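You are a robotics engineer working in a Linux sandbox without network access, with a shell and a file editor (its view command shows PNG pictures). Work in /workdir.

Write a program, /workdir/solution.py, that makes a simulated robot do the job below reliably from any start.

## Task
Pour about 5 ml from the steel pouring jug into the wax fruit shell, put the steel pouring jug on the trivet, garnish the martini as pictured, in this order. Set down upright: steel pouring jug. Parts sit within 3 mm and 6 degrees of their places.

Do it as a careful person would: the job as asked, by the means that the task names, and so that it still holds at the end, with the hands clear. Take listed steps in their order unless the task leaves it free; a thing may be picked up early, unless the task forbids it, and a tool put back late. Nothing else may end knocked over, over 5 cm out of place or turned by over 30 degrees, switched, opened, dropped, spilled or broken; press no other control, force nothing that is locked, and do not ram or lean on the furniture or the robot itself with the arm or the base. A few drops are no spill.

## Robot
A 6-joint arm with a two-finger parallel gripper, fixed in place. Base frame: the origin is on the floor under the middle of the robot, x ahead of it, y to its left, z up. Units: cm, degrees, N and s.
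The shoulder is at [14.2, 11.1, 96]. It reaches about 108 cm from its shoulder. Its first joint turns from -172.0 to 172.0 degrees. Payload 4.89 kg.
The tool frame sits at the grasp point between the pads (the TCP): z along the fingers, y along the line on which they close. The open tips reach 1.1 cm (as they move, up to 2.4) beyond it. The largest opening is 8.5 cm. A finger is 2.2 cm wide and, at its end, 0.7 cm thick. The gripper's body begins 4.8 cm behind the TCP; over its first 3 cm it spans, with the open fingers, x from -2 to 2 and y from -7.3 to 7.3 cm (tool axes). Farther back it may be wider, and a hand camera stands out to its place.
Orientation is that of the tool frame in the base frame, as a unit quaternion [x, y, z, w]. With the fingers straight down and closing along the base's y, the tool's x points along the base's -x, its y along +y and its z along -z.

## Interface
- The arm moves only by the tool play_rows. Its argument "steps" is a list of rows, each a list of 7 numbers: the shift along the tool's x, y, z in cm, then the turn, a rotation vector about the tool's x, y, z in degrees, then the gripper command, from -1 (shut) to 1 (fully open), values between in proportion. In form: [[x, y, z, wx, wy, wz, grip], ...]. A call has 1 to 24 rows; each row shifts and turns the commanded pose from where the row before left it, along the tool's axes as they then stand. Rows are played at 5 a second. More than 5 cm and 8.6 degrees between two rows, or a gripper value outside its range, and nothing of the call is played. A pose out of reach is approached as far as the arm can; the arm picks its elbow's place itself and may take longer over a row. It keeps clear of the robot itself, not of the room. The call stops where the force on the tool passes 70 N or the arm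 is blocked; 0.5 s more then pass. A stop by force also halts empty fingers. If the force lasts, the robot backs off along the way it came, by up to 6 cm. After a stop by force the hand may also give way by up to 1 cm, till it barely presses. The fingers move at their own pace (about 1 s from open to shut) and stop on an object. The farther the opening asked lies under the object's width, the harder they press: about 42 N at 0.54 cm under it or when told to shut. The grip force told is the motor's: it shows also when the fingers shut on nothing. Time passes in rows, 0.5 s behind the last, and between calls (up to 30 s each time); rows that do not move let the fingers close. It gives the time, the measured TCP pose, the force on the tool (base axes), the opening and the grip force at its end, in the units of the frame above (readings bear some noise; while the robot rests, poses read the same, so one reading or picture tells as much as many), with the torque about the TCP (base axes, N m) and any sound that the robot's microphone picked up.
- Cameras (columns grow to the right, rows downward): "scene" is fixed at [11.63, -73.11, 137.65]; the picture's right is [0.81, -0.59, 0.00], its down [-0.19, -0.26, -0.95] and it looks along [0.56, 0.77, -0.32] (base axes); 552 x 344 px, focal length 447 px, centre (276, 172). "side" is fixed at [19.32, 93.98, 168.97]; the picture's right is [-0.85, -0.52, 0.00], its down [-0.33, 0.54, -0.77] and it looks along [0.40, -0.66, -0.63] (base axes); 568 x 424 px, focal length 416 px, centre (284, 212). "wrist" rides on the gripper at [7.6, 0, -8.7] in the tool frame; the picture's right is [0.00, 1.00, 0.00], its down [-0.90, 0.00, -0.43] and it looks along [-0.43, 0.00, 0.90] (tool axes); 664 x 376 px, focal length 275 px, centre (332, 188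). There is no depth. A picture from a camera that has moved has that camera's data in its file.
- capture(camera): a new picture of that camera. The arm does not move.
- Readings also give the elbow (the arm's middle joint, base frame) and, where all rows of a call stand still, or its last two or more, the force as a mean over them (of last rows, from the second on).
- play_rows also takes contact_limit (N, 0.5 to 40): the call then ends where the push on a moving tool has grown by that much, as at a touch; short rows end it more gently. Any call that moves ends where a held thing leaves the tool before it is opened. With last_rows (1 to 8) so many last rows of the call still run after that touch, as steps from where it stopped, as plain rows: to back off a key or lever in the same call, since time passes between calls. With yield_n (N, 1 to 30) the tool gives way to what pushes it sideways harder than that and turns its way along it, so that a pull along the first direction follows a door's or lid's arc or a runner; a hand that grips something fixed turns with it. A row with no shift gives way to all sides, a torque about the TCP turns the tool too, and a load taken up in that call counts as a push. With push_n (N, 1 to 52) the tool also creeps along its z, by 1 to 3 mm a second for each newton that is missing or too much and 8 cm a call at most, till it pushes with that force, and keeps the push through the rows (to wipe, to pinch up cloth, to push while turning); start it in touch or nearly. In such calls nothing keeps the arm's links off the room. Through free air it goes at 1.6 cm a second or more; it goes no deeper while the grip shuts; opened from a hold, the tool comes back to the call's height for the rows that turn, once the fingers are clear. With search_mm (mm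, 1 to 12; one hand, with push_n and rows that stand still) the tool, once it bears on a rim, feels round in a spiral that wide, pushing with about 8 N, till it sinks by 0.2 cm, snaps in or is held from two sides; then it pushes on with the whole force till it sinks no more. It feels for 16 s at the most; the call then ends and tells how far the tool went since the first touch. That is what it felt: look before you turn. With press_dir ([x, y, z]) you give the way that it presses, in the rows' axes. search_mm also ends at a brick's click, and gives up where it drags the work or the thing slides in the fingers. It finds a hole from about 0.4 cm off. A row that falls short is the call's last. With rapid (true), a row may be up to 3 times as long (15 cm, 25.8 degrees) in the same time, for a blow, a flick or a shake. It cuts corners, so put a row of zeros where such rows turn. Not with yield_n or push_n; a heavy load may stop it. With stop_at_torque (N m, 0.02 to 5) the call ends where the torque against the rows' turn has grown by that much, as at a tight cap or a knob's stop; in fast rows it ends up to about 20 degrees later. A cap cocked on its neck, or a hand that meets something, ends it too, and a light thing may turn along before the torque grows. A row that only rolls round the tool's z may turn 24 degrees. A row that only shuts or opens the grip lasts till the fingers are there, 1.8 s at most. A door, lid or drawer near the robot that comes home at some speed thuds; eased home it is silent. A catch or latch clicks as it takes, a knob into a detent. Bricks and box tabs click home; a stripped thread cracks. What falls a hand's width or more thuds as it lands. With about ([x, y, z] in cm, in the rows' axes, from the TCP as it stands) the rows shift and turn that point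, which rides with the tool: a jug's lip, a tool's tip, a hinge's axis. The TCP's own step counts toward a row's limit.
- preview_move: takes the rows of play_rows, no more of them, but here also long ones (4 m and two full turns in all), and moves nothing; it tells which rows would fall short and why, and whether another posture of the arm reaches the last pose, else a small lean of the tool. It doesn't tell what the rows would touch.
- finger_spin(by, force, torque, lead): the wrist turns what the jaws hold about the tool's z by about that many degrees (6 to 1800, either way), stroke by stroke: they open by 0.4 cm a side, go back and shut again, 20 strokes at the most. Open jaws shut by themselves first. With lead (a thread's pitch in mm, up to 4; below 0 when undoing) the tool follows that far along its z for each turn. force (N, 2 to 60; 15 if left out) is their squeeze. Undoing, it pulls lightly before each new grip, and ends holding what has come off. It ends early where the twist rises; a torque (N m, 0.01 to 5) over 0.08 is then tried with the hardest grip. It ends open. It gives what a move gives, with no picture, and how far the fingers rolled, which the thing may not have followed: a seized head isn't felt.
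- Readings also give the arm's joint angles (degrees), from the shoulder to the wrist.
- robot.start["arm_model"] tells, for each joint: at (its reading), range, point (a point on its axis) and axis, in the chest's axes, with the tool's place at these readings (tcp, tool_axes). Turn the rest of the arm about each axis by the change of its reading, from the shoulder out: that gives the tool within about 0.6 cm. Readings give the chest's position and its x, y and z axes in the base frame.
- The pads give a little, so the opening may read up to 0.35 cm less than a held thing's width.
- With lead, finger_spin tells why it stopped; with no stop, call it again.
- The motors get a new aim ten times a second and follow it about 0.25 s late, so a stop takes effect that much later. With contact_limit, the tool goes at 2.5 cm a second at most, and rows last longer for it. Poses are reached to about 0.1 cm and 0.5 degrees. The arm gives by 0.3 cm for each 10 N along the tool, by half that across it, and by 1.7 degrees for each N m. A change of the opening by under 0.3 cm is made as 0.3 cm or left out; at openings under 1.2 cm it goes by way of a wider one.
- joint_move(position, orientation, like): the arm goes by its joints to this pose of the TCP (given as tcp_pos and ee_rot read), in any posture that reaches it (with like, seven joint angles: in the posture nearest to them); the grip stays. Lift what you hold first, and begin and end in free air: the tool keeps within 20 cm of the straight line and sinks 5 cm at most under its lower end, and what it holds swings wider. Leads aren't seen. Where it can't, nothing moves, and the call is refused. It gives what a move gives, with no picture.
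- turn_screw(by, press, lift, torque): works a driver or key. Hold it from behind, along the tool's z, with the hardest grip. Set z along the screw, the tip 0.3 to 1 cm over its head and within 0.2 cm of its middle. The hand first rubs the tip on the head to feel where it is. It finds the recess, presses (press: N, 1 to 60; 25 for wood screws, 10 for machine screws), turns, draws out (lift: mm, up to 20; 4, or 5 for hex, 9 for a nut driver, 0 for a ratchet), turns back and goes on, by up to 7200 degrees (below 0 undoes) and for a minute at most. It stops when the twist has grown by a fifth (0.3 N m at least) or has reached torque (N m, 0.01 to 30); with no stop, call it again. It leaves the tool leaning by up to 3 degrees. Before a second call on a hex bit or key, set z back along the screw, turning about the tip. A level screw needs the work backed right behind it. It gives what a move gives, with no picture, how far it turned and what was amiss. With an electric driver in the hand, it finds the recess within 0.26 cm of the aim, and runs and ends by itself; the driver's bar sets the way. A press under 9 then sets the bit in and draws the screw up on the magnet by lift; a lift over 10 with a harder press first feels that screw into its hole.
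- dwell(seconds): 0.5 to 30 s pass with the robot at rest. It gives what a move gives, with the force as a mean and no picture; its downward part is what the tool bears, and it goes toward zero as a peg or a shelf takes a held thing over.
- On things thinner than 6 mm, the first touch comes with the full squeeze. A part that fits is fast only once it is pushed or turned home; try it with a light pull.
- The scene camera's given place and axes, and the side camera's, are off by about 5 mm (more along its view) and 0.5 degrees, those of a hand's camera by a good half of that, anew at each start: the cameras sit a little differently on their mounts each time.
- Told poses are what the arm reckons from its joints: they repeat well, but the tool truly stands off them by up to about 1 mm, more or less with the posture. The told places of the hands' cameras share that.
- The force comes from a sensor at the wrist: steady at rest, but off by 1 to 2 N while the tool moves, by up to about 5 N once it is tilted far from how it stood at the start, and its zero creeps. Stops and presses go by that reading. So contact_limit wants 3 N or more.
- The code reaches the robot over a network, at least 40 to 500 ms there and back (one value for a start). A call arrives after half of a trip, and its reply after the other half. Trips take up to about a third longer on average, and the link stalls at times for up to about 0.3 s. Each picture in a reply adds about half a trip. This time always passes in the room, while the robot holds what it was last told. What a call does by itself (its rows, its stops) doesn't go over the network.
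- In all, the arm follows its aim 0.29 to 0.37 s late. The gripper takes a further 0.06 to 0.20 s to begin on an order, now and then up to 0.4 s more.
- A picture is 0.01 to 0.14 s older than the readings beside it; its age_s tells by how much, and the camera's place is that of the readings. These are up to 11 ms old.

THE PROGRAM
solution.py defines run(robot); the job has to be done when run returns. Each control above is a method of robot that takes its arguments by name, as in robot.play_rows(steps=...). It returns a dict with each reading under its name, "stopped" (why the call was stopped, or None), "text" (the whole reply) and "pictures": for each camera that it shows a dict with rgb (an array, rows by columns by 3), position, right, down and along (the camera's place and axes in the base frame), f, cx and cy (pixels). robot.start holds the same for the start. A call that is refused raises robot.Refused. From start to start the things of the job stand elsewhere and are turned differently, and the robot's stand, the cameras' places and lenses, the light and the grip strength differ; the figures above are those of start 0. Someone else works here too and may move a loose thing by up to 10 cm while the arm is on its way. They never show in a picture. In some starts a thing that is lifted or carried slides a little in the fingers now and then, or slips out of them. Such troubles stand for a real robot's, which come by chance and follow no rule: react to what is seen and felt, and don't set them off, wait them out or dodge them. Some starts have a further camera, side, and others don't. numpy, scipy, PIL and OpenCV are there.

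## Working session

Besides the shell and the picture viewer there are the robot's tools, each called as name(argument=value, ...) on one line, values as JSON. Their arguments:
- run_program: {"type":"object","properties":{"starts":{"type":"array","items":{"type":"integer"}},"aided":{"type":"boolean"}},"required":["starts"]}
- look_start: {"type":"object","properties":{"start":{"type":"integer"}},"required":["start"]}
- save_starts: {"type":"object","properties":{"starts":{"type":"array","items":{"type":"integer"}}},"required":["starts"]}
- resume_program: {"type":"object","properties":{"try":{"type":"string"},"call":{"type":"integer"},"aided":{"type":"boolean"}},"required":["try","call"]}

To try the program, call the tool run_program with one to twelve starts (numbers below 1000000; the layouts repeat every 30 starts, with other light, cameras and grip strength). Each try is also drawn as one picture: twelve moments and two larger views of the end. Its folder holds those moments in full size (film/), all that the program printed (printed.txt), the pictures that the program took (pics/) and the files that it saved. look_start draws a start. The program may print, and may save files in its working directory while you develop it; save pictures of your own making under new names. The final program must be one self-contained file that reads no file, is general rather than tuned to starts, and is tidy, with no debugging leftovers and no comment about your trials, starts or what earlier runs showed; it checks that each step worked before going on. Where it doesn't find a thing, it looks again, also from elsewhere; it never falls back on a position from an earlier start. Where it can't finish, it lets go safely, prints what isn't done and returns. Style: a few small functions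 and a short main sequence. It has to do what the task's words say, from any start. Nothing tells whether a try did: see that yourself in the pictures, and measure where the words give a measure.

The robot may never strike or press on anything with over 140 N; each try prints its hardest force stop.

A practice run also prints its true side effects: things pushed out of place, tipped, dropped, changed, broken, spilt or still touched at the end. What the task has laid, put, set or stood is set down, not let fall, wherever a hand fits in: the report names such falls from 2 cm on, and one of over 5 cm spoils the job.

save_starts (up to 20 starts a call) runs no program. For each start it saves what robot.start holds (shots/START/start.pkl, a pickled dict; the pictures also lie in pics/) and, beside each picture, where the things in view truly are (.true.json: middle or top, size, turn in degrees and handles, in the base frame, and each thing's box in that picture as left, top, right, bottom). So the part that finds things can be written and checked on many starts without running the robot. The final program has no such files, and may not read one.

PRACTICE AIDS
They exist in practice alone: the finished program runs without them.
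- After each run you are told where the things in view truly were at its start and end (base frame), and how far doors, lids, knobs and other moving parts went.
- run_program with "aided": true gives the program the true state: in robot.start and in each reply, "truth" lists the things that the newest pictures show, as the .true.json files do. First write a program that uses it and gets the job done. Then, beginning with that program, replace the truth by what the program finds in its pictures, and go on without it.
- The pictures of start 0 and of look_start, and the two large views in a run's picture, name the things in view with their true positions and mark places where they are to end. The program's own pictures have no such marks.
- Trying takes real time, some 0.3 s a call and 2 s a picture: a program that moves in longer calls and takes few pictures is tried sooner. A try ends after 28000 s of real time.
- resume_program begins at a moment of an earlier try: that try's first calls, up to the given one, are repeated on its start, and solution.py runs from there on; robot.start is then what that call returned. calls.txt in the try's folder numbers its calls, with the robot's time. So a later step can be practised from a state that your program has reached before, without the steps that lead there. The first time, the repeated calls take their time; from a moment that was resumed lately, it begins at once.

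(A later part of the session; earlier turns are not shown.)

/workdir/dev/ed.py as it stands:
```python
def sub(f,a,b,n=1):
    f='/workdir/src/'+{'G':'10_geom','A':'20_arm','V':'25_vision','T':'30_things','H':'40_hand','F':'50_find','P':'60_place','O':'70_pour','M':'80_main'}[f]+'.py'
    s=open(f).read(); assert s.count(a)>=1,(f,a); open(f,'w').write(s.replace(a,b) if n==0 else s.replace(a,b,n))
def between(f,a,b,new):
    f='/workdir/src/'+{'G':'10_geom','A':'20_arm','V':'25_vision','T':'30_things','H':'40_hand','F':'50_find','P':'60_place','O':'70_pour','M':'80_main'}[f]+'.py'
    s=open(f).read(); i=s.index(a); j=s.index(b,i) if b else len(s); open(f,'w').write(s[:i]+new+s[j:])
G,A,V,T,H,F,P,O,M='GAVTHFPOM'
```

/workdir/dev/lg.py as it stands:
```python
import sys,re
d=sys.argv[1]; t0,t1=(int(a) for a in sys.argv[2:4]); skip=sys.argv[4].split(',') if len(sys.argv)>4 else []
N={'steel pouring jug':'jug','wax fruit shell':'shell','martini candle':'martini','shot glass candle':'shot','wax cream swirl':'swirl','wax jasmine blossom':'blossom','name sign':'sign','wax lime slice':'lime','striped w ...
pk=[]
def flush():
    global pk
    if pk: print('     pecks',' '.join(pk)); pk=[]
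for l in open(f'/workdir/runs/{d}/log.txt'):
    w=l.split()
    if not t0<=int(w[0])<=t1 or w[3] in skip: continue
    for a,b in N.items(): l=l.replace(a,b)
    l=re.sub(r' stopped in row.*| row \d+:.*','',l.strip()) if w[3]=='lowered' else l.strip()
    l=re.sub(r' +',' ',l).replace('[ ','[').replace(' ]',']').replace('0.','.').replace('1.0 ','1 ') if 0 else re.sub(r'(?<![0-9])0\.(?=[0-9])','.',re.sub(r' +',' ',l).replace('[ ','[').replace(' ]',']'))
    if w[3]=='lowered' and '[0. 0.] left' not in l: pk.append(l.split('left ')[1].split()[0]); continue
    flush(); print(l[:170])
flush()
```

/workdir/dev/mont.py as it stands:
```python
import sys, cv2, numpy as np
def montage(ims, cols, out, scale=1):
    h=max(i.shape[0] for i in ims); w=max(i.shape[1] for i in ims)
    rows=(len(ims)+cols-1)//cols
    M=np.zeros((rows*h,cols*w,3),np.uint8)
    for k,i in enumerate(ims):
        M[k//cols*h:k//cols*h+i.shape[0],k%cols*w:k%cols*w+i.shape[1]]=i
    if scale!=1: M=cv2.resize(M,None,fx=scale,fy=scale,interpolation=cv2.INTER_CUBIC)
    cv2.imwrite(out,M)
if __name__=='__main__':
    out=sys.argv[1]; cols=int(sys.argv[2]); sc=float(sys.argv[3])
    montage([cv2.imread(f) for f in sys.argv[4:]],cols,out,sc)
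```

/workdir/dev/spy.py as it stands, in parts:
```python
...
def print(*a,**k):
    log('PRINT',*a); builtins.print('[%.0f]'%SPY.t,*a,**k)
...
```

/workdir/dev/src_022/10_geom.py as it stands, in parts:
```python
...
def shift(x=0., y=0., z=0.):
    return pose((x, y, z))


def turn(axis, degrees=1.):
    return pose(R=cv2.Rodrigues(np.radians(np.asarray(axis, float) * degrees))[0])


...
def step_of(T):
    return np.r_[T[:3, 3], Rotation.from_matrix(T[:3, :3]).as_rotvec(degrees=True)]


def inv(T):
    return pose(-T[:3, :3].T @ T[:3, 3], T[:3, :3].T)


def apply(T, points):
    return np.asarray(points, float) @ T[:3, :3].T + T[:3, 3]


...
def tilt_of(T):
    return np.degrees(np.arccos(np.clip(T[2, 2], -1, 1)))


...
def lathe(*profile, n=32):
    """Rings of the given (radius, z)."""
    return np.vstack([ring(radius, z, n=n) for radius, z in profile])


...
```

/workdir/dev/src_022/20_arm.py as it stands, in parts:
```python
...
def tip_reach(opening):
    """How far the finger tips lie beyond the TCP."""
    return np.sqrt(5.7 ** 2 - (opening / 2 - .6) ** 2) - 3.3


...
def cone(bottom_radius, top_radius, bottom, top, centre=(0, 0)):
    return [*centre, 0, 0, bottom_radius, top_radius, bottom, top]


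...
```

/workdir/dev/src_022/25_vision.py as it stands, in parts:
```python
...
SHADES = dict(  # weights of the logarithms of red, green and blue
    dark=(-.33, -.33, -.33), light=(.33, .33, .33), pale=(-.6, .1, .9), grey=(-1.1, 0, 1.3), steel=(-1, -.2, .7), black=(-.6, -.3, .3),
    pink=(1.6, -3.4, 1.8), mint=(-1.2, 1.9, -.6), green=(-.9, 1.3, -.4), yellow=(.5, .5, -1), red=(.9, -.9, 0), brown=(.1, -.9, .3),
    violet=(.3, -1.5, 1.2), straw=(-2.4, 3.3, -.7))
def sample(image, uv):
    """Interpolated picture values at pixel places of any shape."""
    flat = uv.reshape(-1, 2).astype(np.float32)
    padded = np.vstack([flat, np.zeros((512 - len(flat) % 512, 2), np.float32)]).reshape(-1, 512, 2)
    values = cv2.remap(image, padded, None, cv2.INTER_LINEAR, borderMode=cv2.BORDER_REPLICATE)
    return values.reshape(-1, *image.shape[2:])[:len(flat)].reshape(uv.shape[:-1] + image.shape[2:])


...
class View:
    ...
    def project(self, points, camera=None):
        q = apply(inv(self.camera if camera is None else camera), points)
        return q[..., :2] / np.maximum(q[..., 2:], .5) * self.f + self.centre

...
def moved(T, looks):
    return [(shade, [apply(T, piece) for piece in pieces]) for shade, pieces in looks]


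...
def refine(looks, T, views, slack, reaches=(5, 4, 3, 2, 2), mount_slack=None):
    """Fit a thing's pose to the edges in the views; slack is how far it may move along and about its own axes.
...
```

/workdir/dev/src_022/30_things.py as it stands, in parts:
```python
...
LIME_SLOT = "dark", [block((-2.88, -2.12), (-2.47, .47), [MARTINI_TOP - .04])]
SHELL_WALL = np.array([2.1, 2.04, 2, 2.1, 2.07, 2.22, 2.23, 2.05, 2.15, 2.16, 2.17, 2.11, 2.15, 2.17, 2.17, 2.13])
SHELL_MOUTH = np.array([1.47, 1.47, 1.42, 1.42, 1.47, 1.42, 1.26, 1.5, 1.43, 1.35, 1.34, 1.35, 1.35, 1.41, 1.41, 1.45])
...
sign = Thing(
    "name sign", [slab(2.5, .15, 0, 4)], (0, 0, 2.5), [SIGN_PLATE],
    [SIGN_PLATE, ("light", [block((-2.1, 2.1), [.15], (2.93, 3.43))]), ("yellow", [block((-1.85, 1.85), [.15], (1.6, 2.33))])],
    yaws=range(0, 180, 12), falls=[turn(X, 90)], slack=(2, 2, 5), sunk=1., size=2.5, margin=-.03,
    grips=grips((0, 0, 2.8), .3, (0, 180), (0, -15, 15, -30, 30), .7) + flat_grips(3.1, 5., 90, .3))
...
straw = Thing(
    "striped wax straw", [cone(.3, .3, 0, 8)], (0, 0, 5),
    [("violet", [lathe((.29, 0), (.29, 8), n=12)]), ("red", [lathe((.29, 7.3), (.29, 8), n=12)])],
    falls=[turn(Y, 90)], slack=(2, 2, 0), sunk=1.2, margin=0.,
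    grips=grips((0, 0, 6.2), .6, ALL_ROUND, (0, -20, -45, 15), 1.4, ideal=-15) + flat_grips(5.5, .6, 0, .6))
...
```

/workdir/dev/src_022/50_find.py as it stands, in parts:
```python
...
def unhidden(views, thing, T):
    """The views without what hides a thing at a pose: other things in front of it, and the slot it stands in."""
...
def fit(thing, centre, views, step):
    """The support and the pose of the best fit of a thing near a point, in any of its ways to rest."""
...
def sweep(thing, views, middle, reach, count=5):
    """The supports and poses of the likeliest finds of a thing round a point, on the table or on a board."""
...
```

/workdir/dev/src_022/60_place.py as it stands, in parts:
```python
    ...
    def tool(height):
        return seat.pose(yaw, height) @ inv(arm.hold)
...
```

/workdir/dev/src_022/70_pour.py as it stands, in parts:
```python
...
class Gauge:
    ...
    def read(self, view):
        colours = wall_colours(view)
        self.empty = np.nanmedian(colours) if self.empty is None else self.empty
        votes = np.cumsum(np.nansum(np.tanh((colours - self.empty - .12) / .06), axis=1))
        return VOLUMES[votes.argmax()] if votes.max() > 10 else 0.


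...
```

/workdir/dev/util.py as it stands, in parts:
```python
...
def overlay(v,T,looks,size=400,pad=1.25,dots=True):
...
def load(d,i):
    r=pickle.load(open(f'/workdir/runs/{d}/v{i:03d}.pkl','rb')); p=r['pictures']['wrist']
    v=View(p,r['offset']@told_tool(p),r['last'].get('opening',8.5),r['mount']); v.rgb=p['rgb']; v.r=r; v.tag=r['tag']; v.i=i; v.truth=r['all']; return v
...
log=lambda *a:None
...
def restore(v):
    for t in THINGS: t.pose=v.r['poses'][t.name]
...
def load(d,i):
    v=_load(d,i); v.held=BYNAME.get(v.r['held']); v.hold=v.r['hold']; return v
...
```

View /workdir/dev/m.png

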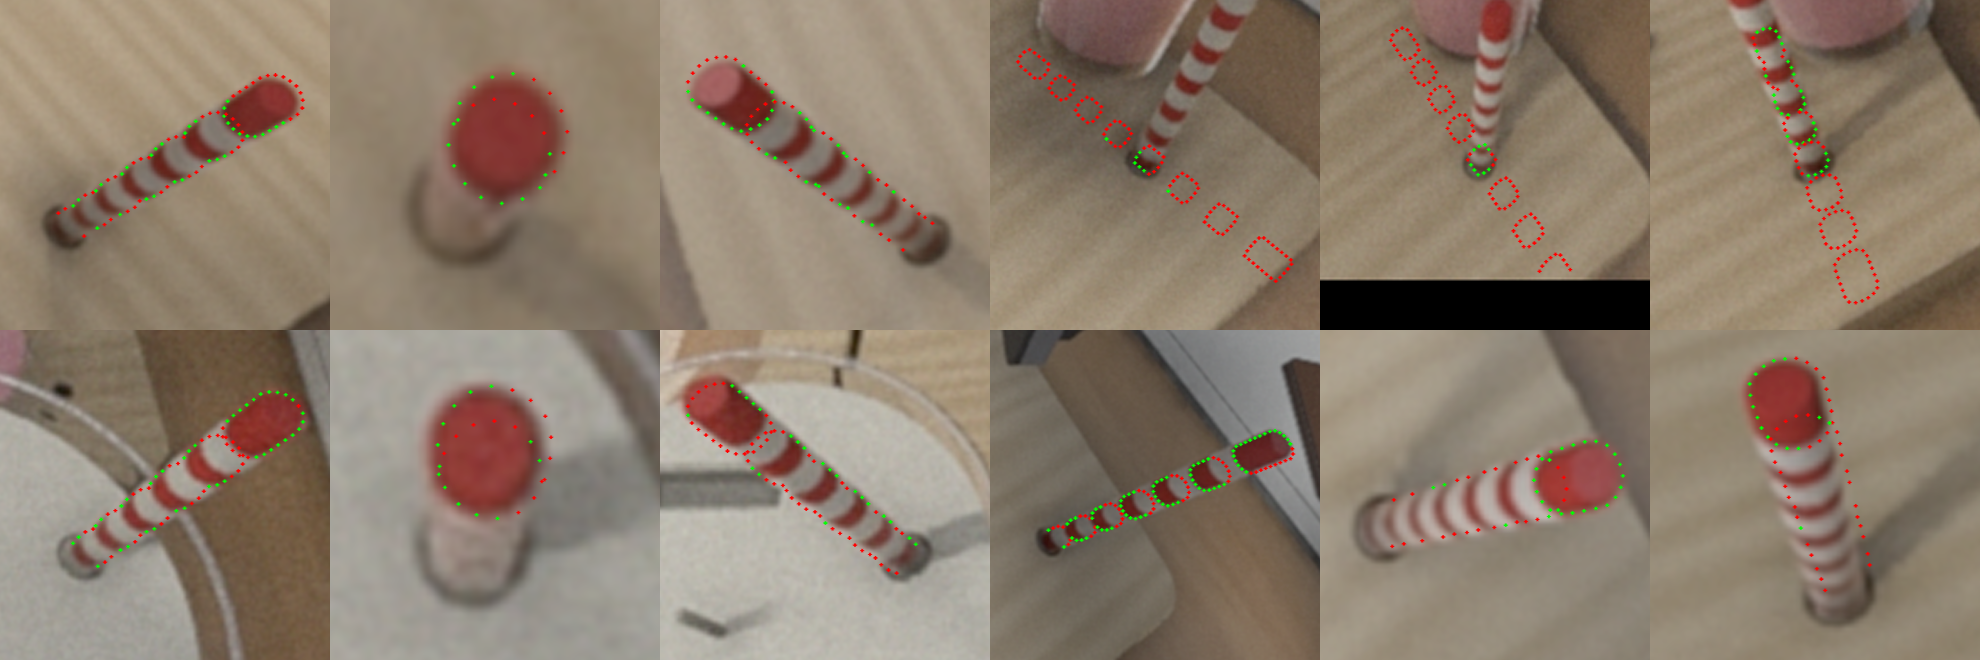

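```bash
cd /workdir && cat > dev/s4.py <<'E'
exec(open('dev/util.py').read())
bands=[lathe((.29,a),(.29,b),n=12) for a,b in [(0,.7),*[(k+.3,k+.7) for k in range(1,7)],(7.3,8)]]
whole=lathe((.29,0),(.29,8),n=12)
old=straw.looks
straw.side_looks=[('violet',[whole]),('red',bands[::7])]
cands={'old':old,'red':[('red',bands)],'top+':[('red',bands[-1:]),('red',bands[:-1])],'alt':[('red',bands[1::2]),('red',bands[::2])],'alt2':[('red',bands[1::2])]}
R={k:[] for k in cands}
for f in sorted(glob.glob('runs/02[12]_start*/log.txt')):
  d=f.split('/')[1]
  for l in open(f):
    w=l.split()
    if w[3] in('refit','inspect') and 'straw' in l:
      i=int(w[1][1:]); n=int(w[-1]) if w[3]=='refit' else 3
      V=[load(d,k) for k in range(i-n+1,i+1)]; restore(V[-1]); t=V[-1].truth.get(straw.name)
      if not t or (sample(V[-1].free,V[-1].project(np.array([t['centre']])))<.5).any() or t['tilt']%180>15: continue
      out=''
      for k,L in cands.items():
        straw.looks=L; s,T=fit(straw,np.array(t['centre'])+[.5,.3,1.],V,.34); e=apply(T,[0,0,4])-t['centre']
        R[k].append([s,np.linalg.norm(e[:2]),w[3]=='refit',t['centre'][2]>100]); out+=' | %.2f %s %.0f'%(s,e.round(2),tilt_of(T))
      if min(r[-1][0] for r in R.values())<.3: print(d,i,t['tilt'],out,flush=True)
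for k,r in R.items():
    r=np.array(r)
    for nm,m in (('stand',(r[:,2]==0)&(r[:,3]==0)),('seated',r[:,3]==1),('oblique',r[:,2]==1)): print(k,nm,m.sum(),np.percentile(r[m,0],[0,20,50]),np.percentile(r[m,1],[50,80,100]))
E
time OMP_NUM_THREADS=1 python dev/s4.py | tail -40 | cut -c1-200
```

```text
021_start13 162 0  | 0.29 [-0.01  0.05 -0.  ] 1 | 0.49 [ 0.01  0.12 -0.  ] 1 | 0.44 [ 0.02  0.11 -0.  ] 0 | 0.46 [ 0.01  0.12 -0.  ] 0 | 0.46 [-0.    0.13 -0.  ] 1
021_start13 165 0  | 0.28 [ 0.03  0.14 -0.  ] 1 | 0.33 [-0.17  0.24 -0.02] 4 | 0.34 [-0.21  0.27 -0.02] 5 | 0.38 [ 0.04  0.07 -0.  ] 1 | 0.42 [-0.05  0.17 -0.  ] 2
021_start13 180 0  | 0.30 [-0.02  0.11 -0.  ] 1 | 0.37 [-0.09  0.16 -0.01] 1 | 0.32 [-0.25  0.27 -0.02] 5 | 0.45 [-0.    0.09 -0.  ] 0 | 0.46 [-0.05  0.15 -0.  ] 1
021_start3 187 0  | 0.42 [ 0.06 -0.23 -0.  ] 1 | 0.35 [ 0.04 -0.18 -0.01] 1 | 0.45 [ 0.02 -0.1  -0.  ] 1 | 0.30 [ 0.15 -0.39 -0.01] 4 | 0.27 [ 0.05 -0.2  -0.01] 1
022_start6 104 0  | 0.30 [-0.02  0.16 -0.  ] 1 | 0.43 [-0.    0.08 -0.  ] 1 | 0.45 [-0.    0.09 -0.  ] 0 | 0.57 [ 0.01  0.09 -0.  ] 0 | 0.58 [ 0.01  0.09 -0.  ] 0
022_start6 122 0  | 0.26 [ 0.01  0.09 -0.  ] 0 | 0.38 [ 0.    0.09 -0.  ] 0 | 0.36 [ 0.    0.09 -0.  ] 0 | 0.56 [ 0.02  0.07 -0.  ] 0 | 0.49 [ 0.02  0.08 -0.  ] 1
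022_start6 125 0  | 0.30 [ 0.03  0.12 -0.  ] 1 | 0.42 [ 0.01  0.09 -0.  ] 0 | 0.41 [ 0.01  0.09 -0.  ] 0 | 0.57 [ 0.01  0.08 -0.  ] 0 | 0.54 [ 0.    0.08 -0.  ] 0
022_start6 145 0  | 0.28 [-0.02 -0.08 -0.01] 1 | 0.44 [-0.02  0.07 -0.  ] 1 | 0.42 [-0.02  0.07 -0.  ] 1 | 0.44 [-0.01  0.06 -0.  ] 1 | 0.40 [-0.02  0.06 -0.  ] 1
old stand 30 [0.256 0.306 0.356] [0.087 0.124 0.296]
old seated 14 [0.327 0.381 0.436] [0.095 0.111 0.172]
old oblique 19 [0.277 0.36  0.417] [0.104 0.159 0.288]
red stand 30 [0.326 0.399 0.473] [0.087 0.141 0.297]
red seated 14 [0.423 0.542 0.623] [0.093 0.126 0.178]
red oblique 19 [0.35  0.474 0.56 ] [0.089 0.132 0.252]
top+ stand 30 [0.318 0.41  0.465] [0.091 0.147 0.37 ]
top+ seated 14 [0.394 0.5   0.59 ] [0.092 0.125 0.174]
top+ oblique 19 [0.415 0.446 0.579] [0.086 0.102 0.245]
alt stand 30 [0.372 0.448 0.561] [0.087 0.111 0.262]
alt seated 14 [0.36  0.424 0.577] [0.092 0.128 0.197]
alt oblique 19 [0.303 0.459 0.545] [0.084 0.139 0.417]
alt2 stand 30 [0.386 0.458 0.54 ] [0.093 0.134 0.253]
alt2 seated 14 [0.369 0.45  0.604] [0.091 0.105 0.197]
alt2 oblique 19 [0.268 0.432 0.557] [0.089 0.176 0.25 ]
real	1m35.544s
user	1m35.190s
sys	0m0.236s
```

```bash
cd /workdir && sed -i "s/^cands=.*/cands={'three':[('red',bands[7:]),('red',bands[1:7:2]),('red',bands[2:7:2])],'mod3':[('red',bands[k::3]) for k in (1,0,2)],'tv':[('red',bands[7:]),('red',bands[1:7:2])]}/" dev/s4.py && (OMP_NUM_THREADS=1 python dev/s4.py | tail -20 | cut -c1-200 &
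cat > dev/s5.py <<'E'
exec(open('dev/util.py').read())
bands=[lathe((.29,a),(.29,b),n=12) for a,b in [(0,.7),*[(k+.3,k+.7) for k in range(1,7)],(7.3,8)]]
whole=lathe((.29,0),(.29,8),n=12)
old=straw.looks
def log(*a): print('    ',*[np.round(x,2) for x in a[2:]])
for d,i in [('022_start6',98),('022_start6',101),('022_start6',113),('022_start6',140),('022_start28',110),('022_start28',116)]:
  V=[load(d,k) for k in (i-2,i-1,i)]; restore(V[-1]); t=V[-1].truth.get(straw.name); print(d,i,t['centre'],t['tilt'])
  c=V[1].camera; mid=c[:3,3]+c[:3,2]*(91-c[2,3])/c[2,2]
  for L,S in [(old,()),([('red',bands[1::2]),('red',bands[::2])],[('violet',[whole]),('red',bands[::7])]),([('red',bands[1::2]),('red',bands[::2])],[('red',bands),('violet',[whole])]),([('red',bands[1::2]),('red',bands[::2])],[('red',bands),('red',bands[::7])])]:
    straw.looks,straw.side_looks=L,S; sweep(straw,V,mid,15,4)
E
OMP_NUM_THREADS=1 python dev/s5.py > dev/o.txt; wait; cat dev/o.txt)
```

```text
021_start3 187 0  | 0.26 [ 0.12 -0.34 -0.01] 3 | 0.31 [ 0.15 -0.39 -0.01] 4 | 0.35 [ 0.04 -0.19 -0.01] 1
three stand 30 [0.357 0.447 0.553] [0.088 0.108 0.26 ]
three seated 14 [0.382 0.413 0.575] [0.08  0.123 0.198]
three oblique 19 [0.26  0.47  0.555] [0.082 0.141 0.358]
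mod3 stand 30 [0.392 0.432 0.537] [0.086 0.111 0.26 ]
mod3 seated 14 [0.362 0.412 0.552] [0.086 0.126 0.194]
mod3 oblique 19 [0.306 0.438 0.533] [0.084 0.186 0.42 ]
tv stand 30 [0.369 0.451 0.55 ] [0.089 0.108 0.249]
tv seated 14 [0.395 0.461 0.599] [0.086 0.104 0.197]
tv oblique 19 [0.32  0.426 0.534] [0.096 0.193 0.328]
022_start6 98 [69.3, 41.0, 94.2] 0
     [ 0.28 69.27 41.17 95.2 ] [ 0.13 73.14 40.74 90.16]
     [ 0.41 69.37 41.1  95.2 ] [ 0.11 73.14 42.8  90.13]
     [ 0.41 69.37 41.1  95.2 ] [ 0.39 69.36 41.1  95.2 ]
     [ 0.41 69.37 41.1  95.2 ] [ 0.18 58.91 25.11 91.43]
022_start6 101 [69.3, 41.0, 94.2] 0
     [ 0.42 69.33 41.   95.2 ] [ 0.36 57.19 25.86 91.84]
     [ 0.48 69.38 41.12 95.2 ] [ 0.47 69.33 41.06 95.2 ]
     [ 0.48 69.38 41.12 95.2 ] [ 0.47 69.33 41.06 95.2 ]
     [ 0.48 69.38 41.12 95.2 ] [ 0.47 69.33 41.06 95.2 ]
022_start6 113 [69.3, 41.0, 94.2] 0
     [ 0.3  70.22 16.58 91.74] [ 0.29 69.34 40.93 95.2 ]
     [ 0.35 69.37 41.08 95.2 ] [ 0.27 70.23 16.58 91.75]
     [ 0.36 69.37 41.08 95.2 ] [ 0.35 69.37 41.08 95.2 ]
     [ 0.35 69.37 41.08 95.2 ] [ 0.24 69.4  43.85 91.61]
022_start6 140 [69.3, 41.0, 94.2] 0
     [  0.35  75.29 -33.23  91.67] [  0.34  75.88 -30.78  91.33]
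     [  0.34  75.52 -36.12  91.62] [  0.32  74.98 -34.23  92.07]
     [  0.15  78.41 -33.53  90.53] [  0.13  76.6  -28.26  92.63]
     [  0.21  78.78 -35.14  91.48] [  0.21  76.7  -37.72  91.6 ]
022_start28 110 [50.2, 43.0, 91.7] 90
     [ 0.61 49.37 42.87 91.6 ] [ 0.16 50.57 42.9  95.2 ]
     [ 0.24 51.06 42.98 95.19] [ 0.14 45.03 46.93 91.1 ]
     [ 0.64 49.36 42.81 91.78] [ 0.52 48.36 42.66 91.8 ]
     [ 0.65 51.34 43.1  91.84] [ 0.46 48.36 42.61 91.86]
022_start28 116 [50.2, 43.0, 91.7] 90
     [ 0.6  49.21 42.68 91.97] [ 0.27 46.35 42.02 94.98]
     [ 0.6  51.18 43.   91.88] [ 0.58 51.17 42.99 91.89]
     [ 0.64 51.26 43.03 91.81] [ 0.61 49.33 42.67 92.09]
     [ 0.66 51.26 43.03 91.76] [ 0.63 49.29 42.71 91.79]
```

```bash
cd /workdir && cat > dev/s1.py <<'E'
exec(open('dev/util.py').read())
ims=[]
bands=[lathe((.29,a),(.29,b),n=12) for a,b in [(0,.7),*[(k+.3,k+.7) for k in range(1,7)],(7.3,8)]]
straw.looks=[('red',bands[1::2]),('red',bands[::2])]
for d,ids in [('021_start3',(185,186,187)),('021_start13',(163,164,165))]:
    V=[load(d,i) for i in ids]; restore(V[-1]); th=straw; t=V[-1].truth[th.name]
    s,T=fit(th,np.array(t['centre'])+[.5,.3,1],V,.34); print(t,s,apply(T,[0,0,4]),tilt_of(T),T[:3,2])
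    for v in unhidden(V,th,T): ims.append(overlay(v,T,th.looks,330,1.2))
montage(ims,6,'dev/m.png')
E
python dev/s1.py
```

```text
{'name': 'striped wax straw', 'centre': [74.6, 50.4, 94.2], 'size': [0.6, 0.6, 8.0], 'yaw': -90.0, 'tilt': 0, 'foot_top_z': [90.2, 98.2]} 0.4364025523265203 [74.638 50.319 94.2  ] 0.408006211144529 [-0.006  0.003  1.   ]
{'name': 'striped wax straw', 'centre': [64.5, 55.5, 94.2], 'size': [0.6, 0.6, 8.0], 'yaw': -90.0, 'tilt': 0, 'foot_top_z': [90.2, 98.2]} 0.37787944455409334 [64.536 55.571 94.2  ] 0.8387284298357508 [-0.013  0.006  1.   ]
```

View /workdir/dev/m.png

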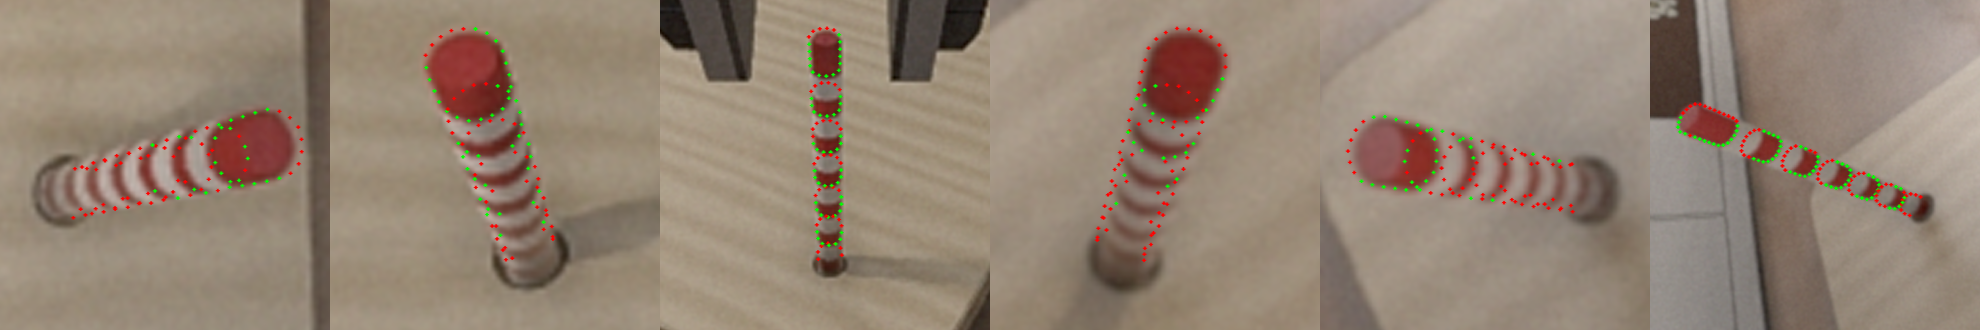

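```bash
cd /workdir && cat > dev/t.py <<'E'
exec(open('dev/ed.py').read())
sub(T,'''SHELL_WALL =''','''STRAW_BANDS = [lathe((.285, max(z - .2, .06) - .24 * (z == .5)), (.285, z + .2 + .24 * (z == 7.5)), n=12) for z in np.arange(.5, 8)]
SHELL_WALL =''')
sub(T,'''lathe((.285, max(z - .2, .06) - .24 * (z == .5)), (.285, z + .2 + .24 * (z == 7.5)), n=12) for z in np.arange(.5, 8)]''','''lathe((.285, low), (.285, high), n=12) for low, high in zip([.06, *np.arange(1.3, 8)], [*np.arange(.7, 7), 7.94])]''')
sub(T,'''    [("violet", [lathe((.29, 0), (.29, 8), n=12)]), ("red", [lathe((.29, 7.3), (.29, 8), n=12)])],
    falls=[turn(Y, 90)], slack=(2, 2, 0),''','''    [("red", STRAW_BANDS[1::2]), ("red", STRAW_BANDS[::2])], [("red", STRAW_BANDS), ("red", STRAW_BANDS[::7]), ("violet", [np.vstack(STRAW_BANDS)])],
    falls=[turn(Y, 90)], slack=(3, 3, 0),''')
sub(T,'''"striped wax straw", [cone(.3, .3, 0, 8)], (0, 0, 5),''','''"striped wax straw", [cone(.3, .3, 0, 8)], (0, 0, 4),''')
E
python dev/t.py; cat dev/i2.py; python dev/lg.py 022_start16 520 600 steered,refit | head -40; python dev/i2.py 022 16:107 16:110 16:113 16:116 16:122 16:128
```

```text
exec(open('dev/util.py').read())
ims=[]
for d,i in [a.split(':') for a in sys.argv[2:]]:
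    v=load(sys.argv[1]+'_start'+d,int(i)); restore(v); th=v.held
    T=v.tool@v.hold; r=float(os.environ.get("R",4))
    c=v.project(T[:3,3]+.3*Z); k=300/(r*275/apply(inv(v.camera),T[:3,3])[2])
    M=np.array([[-k,0,300+k*c[0]],[0,-k,300+k*c[1]]])
    im=cv2.warpAffine(v.rgb[...,::-1].copy(),M,(600,600),flags=cv2.INTER_CUBIC); im=(255*(im/255)**.6).astype(np.uint8)
    for P,looks,col in (T,th.held_looks or th.looks,(0,255,0)),(th.seat.base.pose,[th.seat.look],(0,0,255)):
        for _,sh,p,n,uv in edges(v,P,looks,5):
            for a in uv: cv2.circle(im,tuple((16*(M[:,:2]@a+M[:,2])).round().astype(int)),16,col,-1,cv2.LINE_AA,4)
    cv2.putText(im,f'{d[-7:]} {i}',(5,18),0,.6,(0,0,255),2); ims.append(im); print(d,i,th.name,v.tag,apply(inv(T),v.camera[:3,3]).round(1),(T[2,3]-th.seat.pose()[2,3]).round(2))
montage(ims,3,'dev/m.png')
523 v103 c328 gripped sign [-.02 .04 -.01 .12 .09 -.17] 5.01 20.30 [2. 1. .3]
525 v103 c329 lifted 5.01 20.40 [1.5 1. -.3]
541 v107 c339 stem .68 [0. .2 -0. -9.7 .55 -.07]
541 v107 c339 sounded sign -.03 .51 [.04 -.05 -0.]
542 v107 c340 heel 1.28 .01
546 v107 c342 note hover [.11 0. -0.] .4 [0. 0. 0.] -
549 v107 c343 note dip [.02 .02 .58] .4 [.1 -.1 1.1] S
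549 v107 c343 lowered sign [0. 0.] left 9.00 [0. 0.] [.7 -.7 -.3]
558 v110 c351 stem .70 [-0. 0. -0. .07 .02 0.]
558 v110 c351 sounded sign -.00 .79 [.07 -.04 -0.]
559 v110 c352 heel 1.28 .01
564 v110 c354 note hover [-.02 -.05 .05] .2 [0. 0. 0.] -
566 v110 c355 note dip [-.03 -.04 .55] .3 [-.9 .5 .8] S
566 v110 c355 lowered sign [0. 0.] left 9.00 [0. 0.] [.3 -.2 -.6]
576 v113 c363 stem .71 [-0. 0. -0. .13 -.03 0.]
576 v113 c363 sounded sign .01 .78 [.06 -.01 0.]
576 v113 c364 heel 1.28 .01
581 v113 c366 note hover [-0. -.04 -.07] .2 [0. 0. 0.] -
583 v113 c367 note dip [.08 .03 .53] .2 [-.2 .1 .9] S
     pecks 9.00
593 v116 c375 stem .74 [-0. 0. -0. .12 -.02 0.]
593 v116 c375 sounded sign .01 .61 [.03 -.03 -0.]
594 v116 c376 heel 1.28 .01
598 v116 c378 note hover [-.01 .02 -.03] .4 [0. 0. 0.] -
600 v116 c379 note dip [-.02 .02 .47] .5 [.4 -.8 1.3] S
     pecks 9.00
16 107 name sign assemble/transfer/insert/enter/sound [ 0.   2.4 15.1] 0.98
16 110 name sign assemble/transfer/insert/enter/sound [-0.1  0.1 15.3] 1.01
16 113 name sign assemble/transfer/insert/enter/sound [-0.1  0.1 15.3] 1.0
16 116 name sign assemble/transfer/insert/enter/sound [-0.1  0.1 15.3] 0.94
16 122 name sign assemble/transfer/insert/enter/sound [-0.1  0.1 15.3] 1.0
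16 128 name sign assemble/transfer/insert/enter/sound [-0.5  0.2 15.2] 1.0
```

View /workdir/dev/m.png

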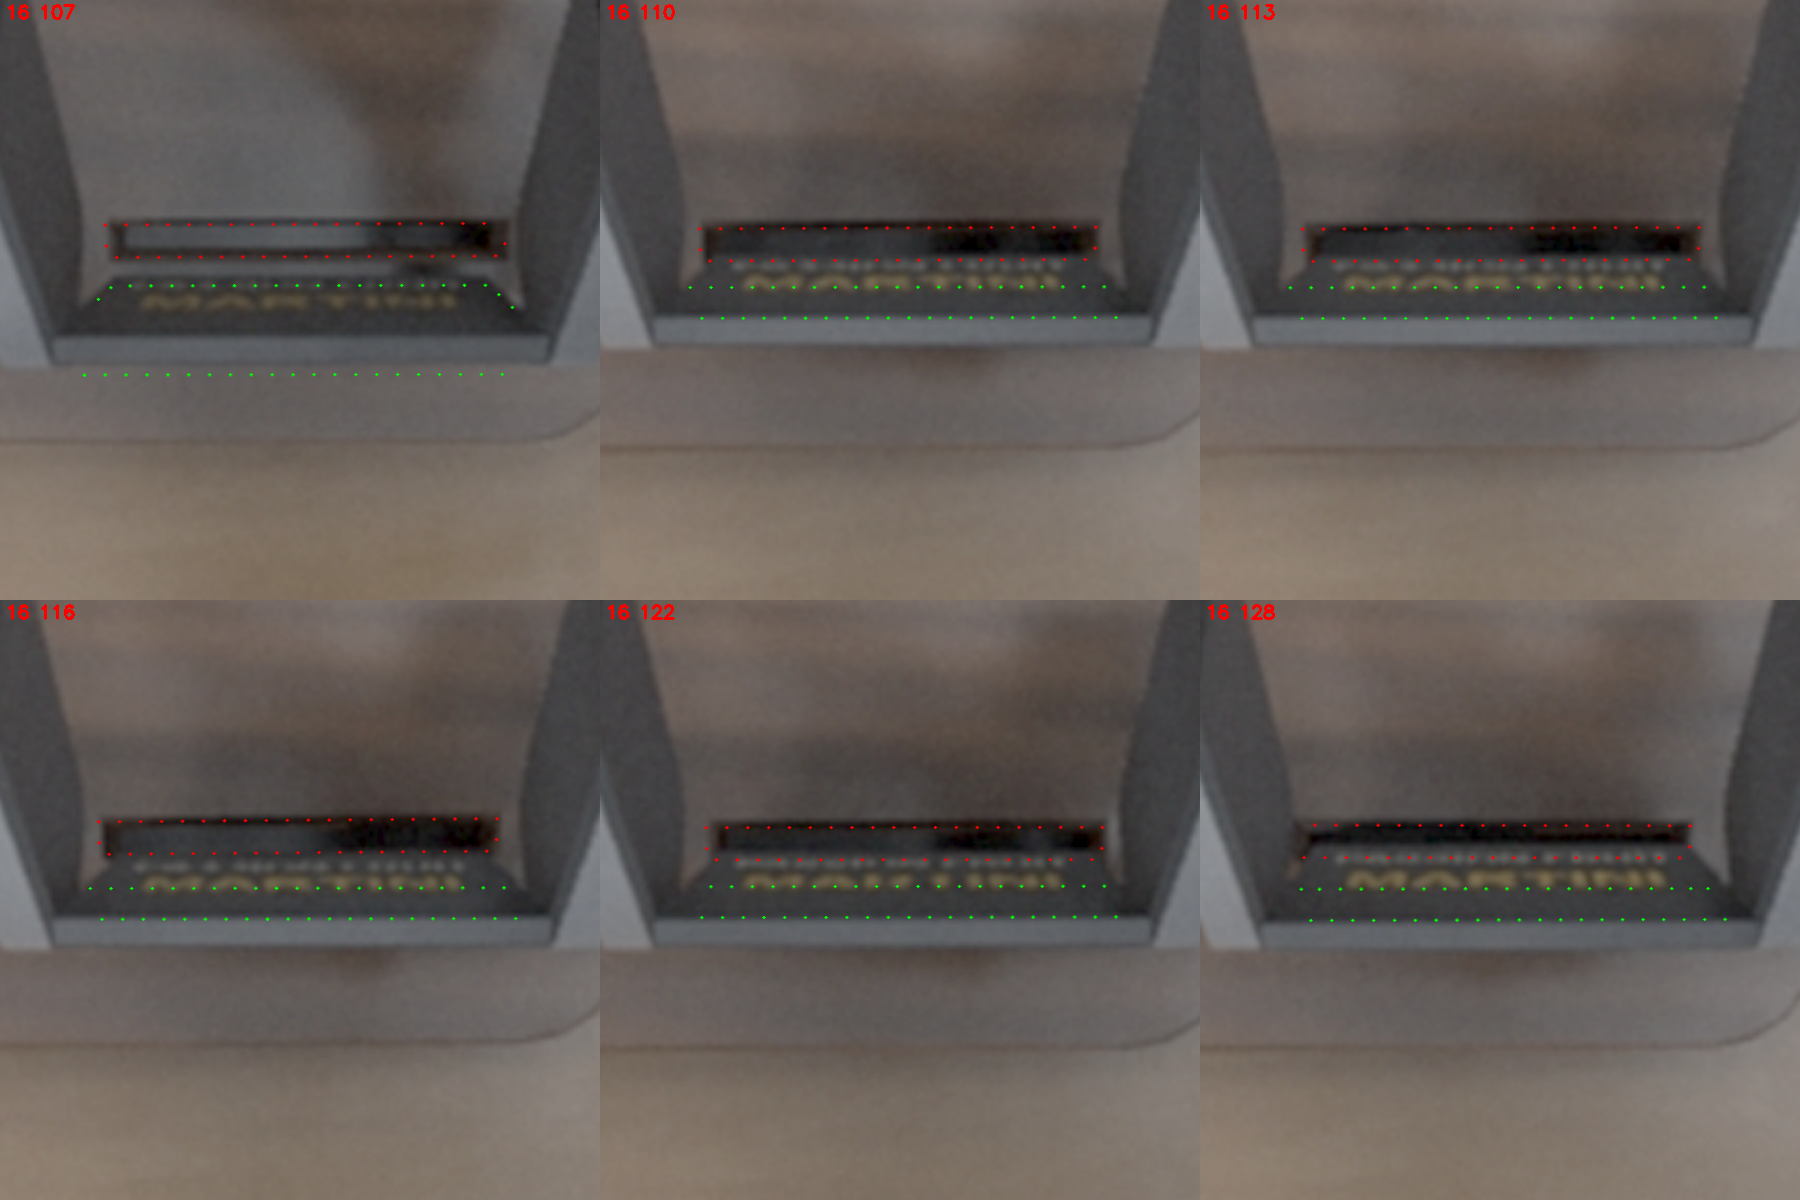

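```bash
cd /workdir && for s in 2 11 12 19 21 23 25 29; do echo == $s; t=$(grep -m1 DROP runs/022_start$s/log.txt | awk '{print $1}'); t1=$(grep -m1 "STEP drop" runs/022_start$s/log.txt | awk '{print $1}'); python dev/lg.py 022_start$s ${t:-490} ${t1:-2000} note,steered,refit,lifted,heel,hold,sounded,STEP,DROP | cut -d' ' -f1,2,4- | sed 's/ sign//' | awk '!/^ *[0-9]+ v[0-9]+ stem/ || n++<2' | head -24; done
```

```text
== 2
482 v88 inspect .18 [-2.21 -.25 -0.] .84
489 v91 sweep [.85 59.14 37.94 91.59] [.85 59.14 37.93 91.59]
500 v94 inspect .81 [-0. .01 0.] 89.55
500 v94 plan 3.94 [-0. 2.01 -3.45 46.72 46.72 -80.93] [5. 0.]
511 v96 gripped [.01 .02 .02 .11 -.03 .13] 4.99 37.30 [-.9 2. 3.3]
528 v100 stem .73 [.06 .01 -0. -3.07 -.08 -0.]
544 v100 lowered [0. 0.] left -.03 [.02 -.01] [1. .4 1.6]
554 v103 inspect .69 [.01 .06 .01] .77
554 v103 seated [-.03 .03 -0.] .77 -1.08
== 11
496 v82 inspect .26 [-2.44 3.12 1.27] 94.60
502 v85 sweep [.9 54.9 51.72 91.54] [.48 56.08 52.67 91.54]
515 v88 inspect .74 [-.02 -.07 0.] 88.82
515 v88 plan 3.97 [-0. 2.08 -3.45 46.72 46.72 -80.93] [5. 180.]
526 v91 gripped [-.02 .02 .04 -.23 -.23 .08] 4.99 26.00 [-.2 -1.6 1.7]
546 v95 stem .79 [-0. .07 -.01 -3.93 1.13 -0.]
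564 v95 lowered [0. 0.] left .00 [-.01 0.] [-1. -.6 -.1]
574 v98 inspect .36 [-.35 .28 -.03] 5.17
574 v98 seated [.09 .57 -.03] 5.17 -2.86
574 v98 plan .71 [-.44 0. -4.42 0. 15. 0.] [.3 0.]
585 v101 gripped [-.02 -.05 .01 -.09 .32 -.04] .29 28.80 [-.8 -1.7 -1.2]
616 v106 lowered [0. 0.] left -.01 [0. -.01] [-.4 -.4 -.4]
624 v109 inspect .75 [.1 .19 .01] 1.02
624 v109 seated [-.02 -.04 -0.] 1.02 .40
== 12
551 v88 inspect .81 [-.13 2.36 1.06] 89.49
551 v88 plan 6.59 [-0. 2.03 -2.31 69.28 69.28 -69.28] [5. 0.]
564 v90 gripped [-.09 0. .02 -.14 -.03 .14] 4.40 .20 [0. -.6 4.3]
567 v90 PRINT the fingers missed the
574 v93 inspect .80 [-.24 -.02 -.02] 88.32
574 v93 plan 6.65 [-0. 2.03 -2.31 69.28 69.28 -69.28] [5. 0.]
585 v95 gripped [-.05 .01 .03 .11 -.28 -.25] 4.55 .50 [-.2 -.1 3.7]
589 v95 PRINT the fingers missed the
== 19
489 v89 inspect .25 [2.39 -3.18 1.14] 91.98
494 v92 sweep [.85 60.68 60.36 91.55] [.41 69.87 68.93 92.5]
505 v95 inspect .78 [-.03 -0. -.06] 89.59
505 v95 plan 4.10 [-0. 2.08 -3.45 46.72 46.72 -80.93] [5. 0.]
515 v97 gripped [.05 -.05 .04 .04 .24 .05] 5.00 22.20 [-.6 2.5 2.5]
539 v101 stem .78 [.03 .06 -0. -4.13 -.05 .01]
556 v101 lowered [0. 0.] left .03 [.03 -.04] [1. 3.1 2.4]
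565 v104 inspect .86 [-.01 .05 -.02] .79
565 v104 seated [-.05 -.02 -0.] .79 -.14
== 21
494 v88 inspect .24 [-2.83 3.05 1.03] 91.80
500 v91 sweep [.85 56.06 51.7 91.44] [.5 63.78 32.44 92.5]
514 v94 inspect .84 [-.02 -.05 -.07] 90.13
514 v94 plan 6.10 [-0. 2.22 -3.45 46.72 -46.72 80.93] [5. 0.]
526 v97 gripped [.01 0. -.04 .02 .24 .03] 5.00 24.70 [-.5 -1.7 1.6]
544 v101 stem .80 [0. -.2 -.07 -.49 -.5 -0.]
552 v101 lowered [0. 0.] left 9.00 [0. 0.] [-3.8 -1.5 -1.6]
562 v104 stem .86 [-0. .01 -.08 -.88 .12 0.]
570 v104 lowered [0. 0.] left 9.00 [0. 0.] [-3.7 -1.1 -1.1]
    pecks 9.00
    pecks 9.00
    pecks 9.00
    pecks 9.00
    pecks 9.00
    pecks -.15
699 v125 inspect .45 [-.02 .05 .13] 1.14
699 v125 seated [.06 -.14 -0.] 1.14 .17
== 23
597 v97 inspect .80 [-1.04 -2.49 1.22] 91.25
597 v97 plan 7.23 [-0. 1.96 -2.31 69.28 -69.28 69.28] [5. 0.]
610 v100 gripped [-.03 -.03 -.03 .11 -.22 .15] 5.00 18.90 [-.5 -.1 3.]
640 v103 lowered [0. 0.] left .14 [.02 .01] [-.4 -.1 .9]
649 v106 inspect .74 [.01 -.04 -.03] 91.14
649 v106 plan 3.74 [-0. 2.01 -3.45 46.72 -46.72 80.93] [5. 0.]
662 v109 gripped [.02 -.02 .03 -.07 .05 .14] 5.00 19.80 [-2.1 1. 5.2]
696 v113 stem .85 [.02 -.23 -.03 -2.67 .01 0.]
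704 v113 lowered [0. 0.] left 9.00 [0. 0.] [-2.1 -.9 .6]
716 v116 stem .87 [-0. -.05 -0. .9 .01 -0.]
724 v116 lowered [0. 0.] left 9.00 [0. 0.] [-1.9 -1.1 1.3]
    pecks 9.00
    pecks -.03
784 v125 inspect .69 [.03 -.09 0.] .28
784 v125 seated [-.07 -.05 -0.] .28 -.11
== 25
488 v89 inspect .29 [1.19 -1.76 0.] 2.43
493 v92 sweep [.86 64.98 63.88 91.62] [.52 75.21 73.71 92.5]
508 v95 inspect .82 [-.06 .02 .06] 91.40
508 v95 plan 5.70 [-0. 1.96 -2.31 69.28 -69.28 69.28] [5. 0.]
517 v97 gripped [.02 0. -.04 -.14 -.08 -.15] 4.96 21.60 [-.1 -.5 -.1]
542 v101 lowered [0. 0.] left .15 [.01 -.01] [-.2 -.3 .5]
550 v104 inspect .79 [-0. .01 -.15] 90.68
550 v104 plan 4.32 [-0. 1.99 -4.01 35.18 -35.18 84.92] [5. 180.]
559 v106 gripped [-0. -.03 .03 .14 -.24 -.21] 5.00 25.40 [-1.7 1.7 6.6]
584 v111 stem .88 [.02 -.12 .01 -4.17 -.89 0.]
601 v111 lowered [0. 0.] left .01 [-.03 .03] [-1.8 .4 1.4]
610 v114 inspect .68 [-.05 -.08 -.01] 5.20
610 v114 seated [.11 -.28 -.02] 5.20 -.61
== 29
582 v88 inspect .07 [1.83 .82 -0.] .10
590 v91 sweep [.9 56.34 8.83 90.04] [.6 55.68 9.58 90.03]
603 v94 inspect .90 [.01 .01 .07] 87.90
603 v94 PRINT no way to get hold of the
611 v97 inspect .90 [-.01 -.01 -0.] 87.91
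611 v97 PRINT no way to get hold of the
```

```bash
cd /workdir && cat > dev/s6.py <<'E'
exec(open('dev/util.py').read())
ims=[]
for d,i in [(2,100),(11,95),(19,101),(21,101),(23,113),(25,111),(16,107)]:
    v=load(f'022_start{d}',i); restore(v); T=v.tool@v.hold
    pivot=shift(z=apply(inv(v.hold),(tip_reach(v.r['last']['opening'])-.6)*Z)[2])
    print(d,apply(inv(T),v.camera[:3,3]).round(1),pivot[2,3].round(2),end=' ')
    for looks,give,reach in [(sign.looks,.1,(12,8,5,3,2,2)),(sign.looks,.02,(8,5,3,2,2)),([('±light',sign.looks[0][1])],.04,(6,4,3,2,2)),([('brown',sign.looks[0][1])],.04,(8,5,3,2,2))]:
        SHADES['brown']=(-1.1,0,1.1)
        s,seen=refine(moved(inv(pivot),looks),T@pivot,[v],[give,give,.03,5,5,0],reach); S=seen@inv(pivot); D=inv(T)@S
        print('| %.2f foot %.2f rot %.1f'%(s,D[1,3],step_of(D)[3]),end=' ')
    print()
    ims.append(overlay(v,T,sign.looks,480,1.3))
montage(ims,4,'dev/m.png')
E
python dev/s6.py
```

```text
2 [ 0.   5.7 15.1] 2.99 | 0.73 foot -0.15 rot -3.1 | 0.75 foot -0.16 rot -3.1 | 0.79 foot -0.16 rot -3.1 | 0.67 foot 0.42 rot 8.8 
11 [-0.2  5.5 14.3] 2.88 | 0.79 foot -0.12 rot -3.9 | 0.75 foot -0.15 rot -3.9 | 0.76 foot -0.12 rot -3.8 | 0.50 foot -0.11 rot 0.0 
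19 [-0.2  6.  14.5] 2.71 | 0.78 foot -0.13 rot -4.1 | 0.79 foot -0.15 rot -4.0 | 0.76 foot -0.14 rot -4.1 | 0.65 foot -0.20 rot -1.9 
21 [ 0.1 13.4  1.1] 2.68 | 0.80 foot -0.22 rot -0.5 | 0.79 foot -0.27 rot -5.6 | 0.81 foot -0.23 rot -3.9 | 0.34 foot -0.22 rot -4.4 
23 [-0.1 13.   1.1] 2.72 | 0.85 foot -0.35 rot -2.7 | 0.85 foot -0.51 rot -10.8 | 0.83 foot -0.44 rot -8.7 | 0.32 foot -0.48 rot -9.7 
25 [ 0.  13.1  4.7] 3.07 | 0.88 foot -0.34 rot -4.2 | 0.82 foot -0.32 rot -5.9 | 0.86 foot -0.33 rot -5.7 | 0.24 foot -0.26 rot -4.5 
16 [ 0.   2.4 15.1] 2.93 | 0.68 foot -0.29 rot -9.7 | 0.61 foot 0.13 rot 1.3 | 0.68 foot 0.13 rot 0.8 | 0.65 foot -0.33 rot -6.3 
```

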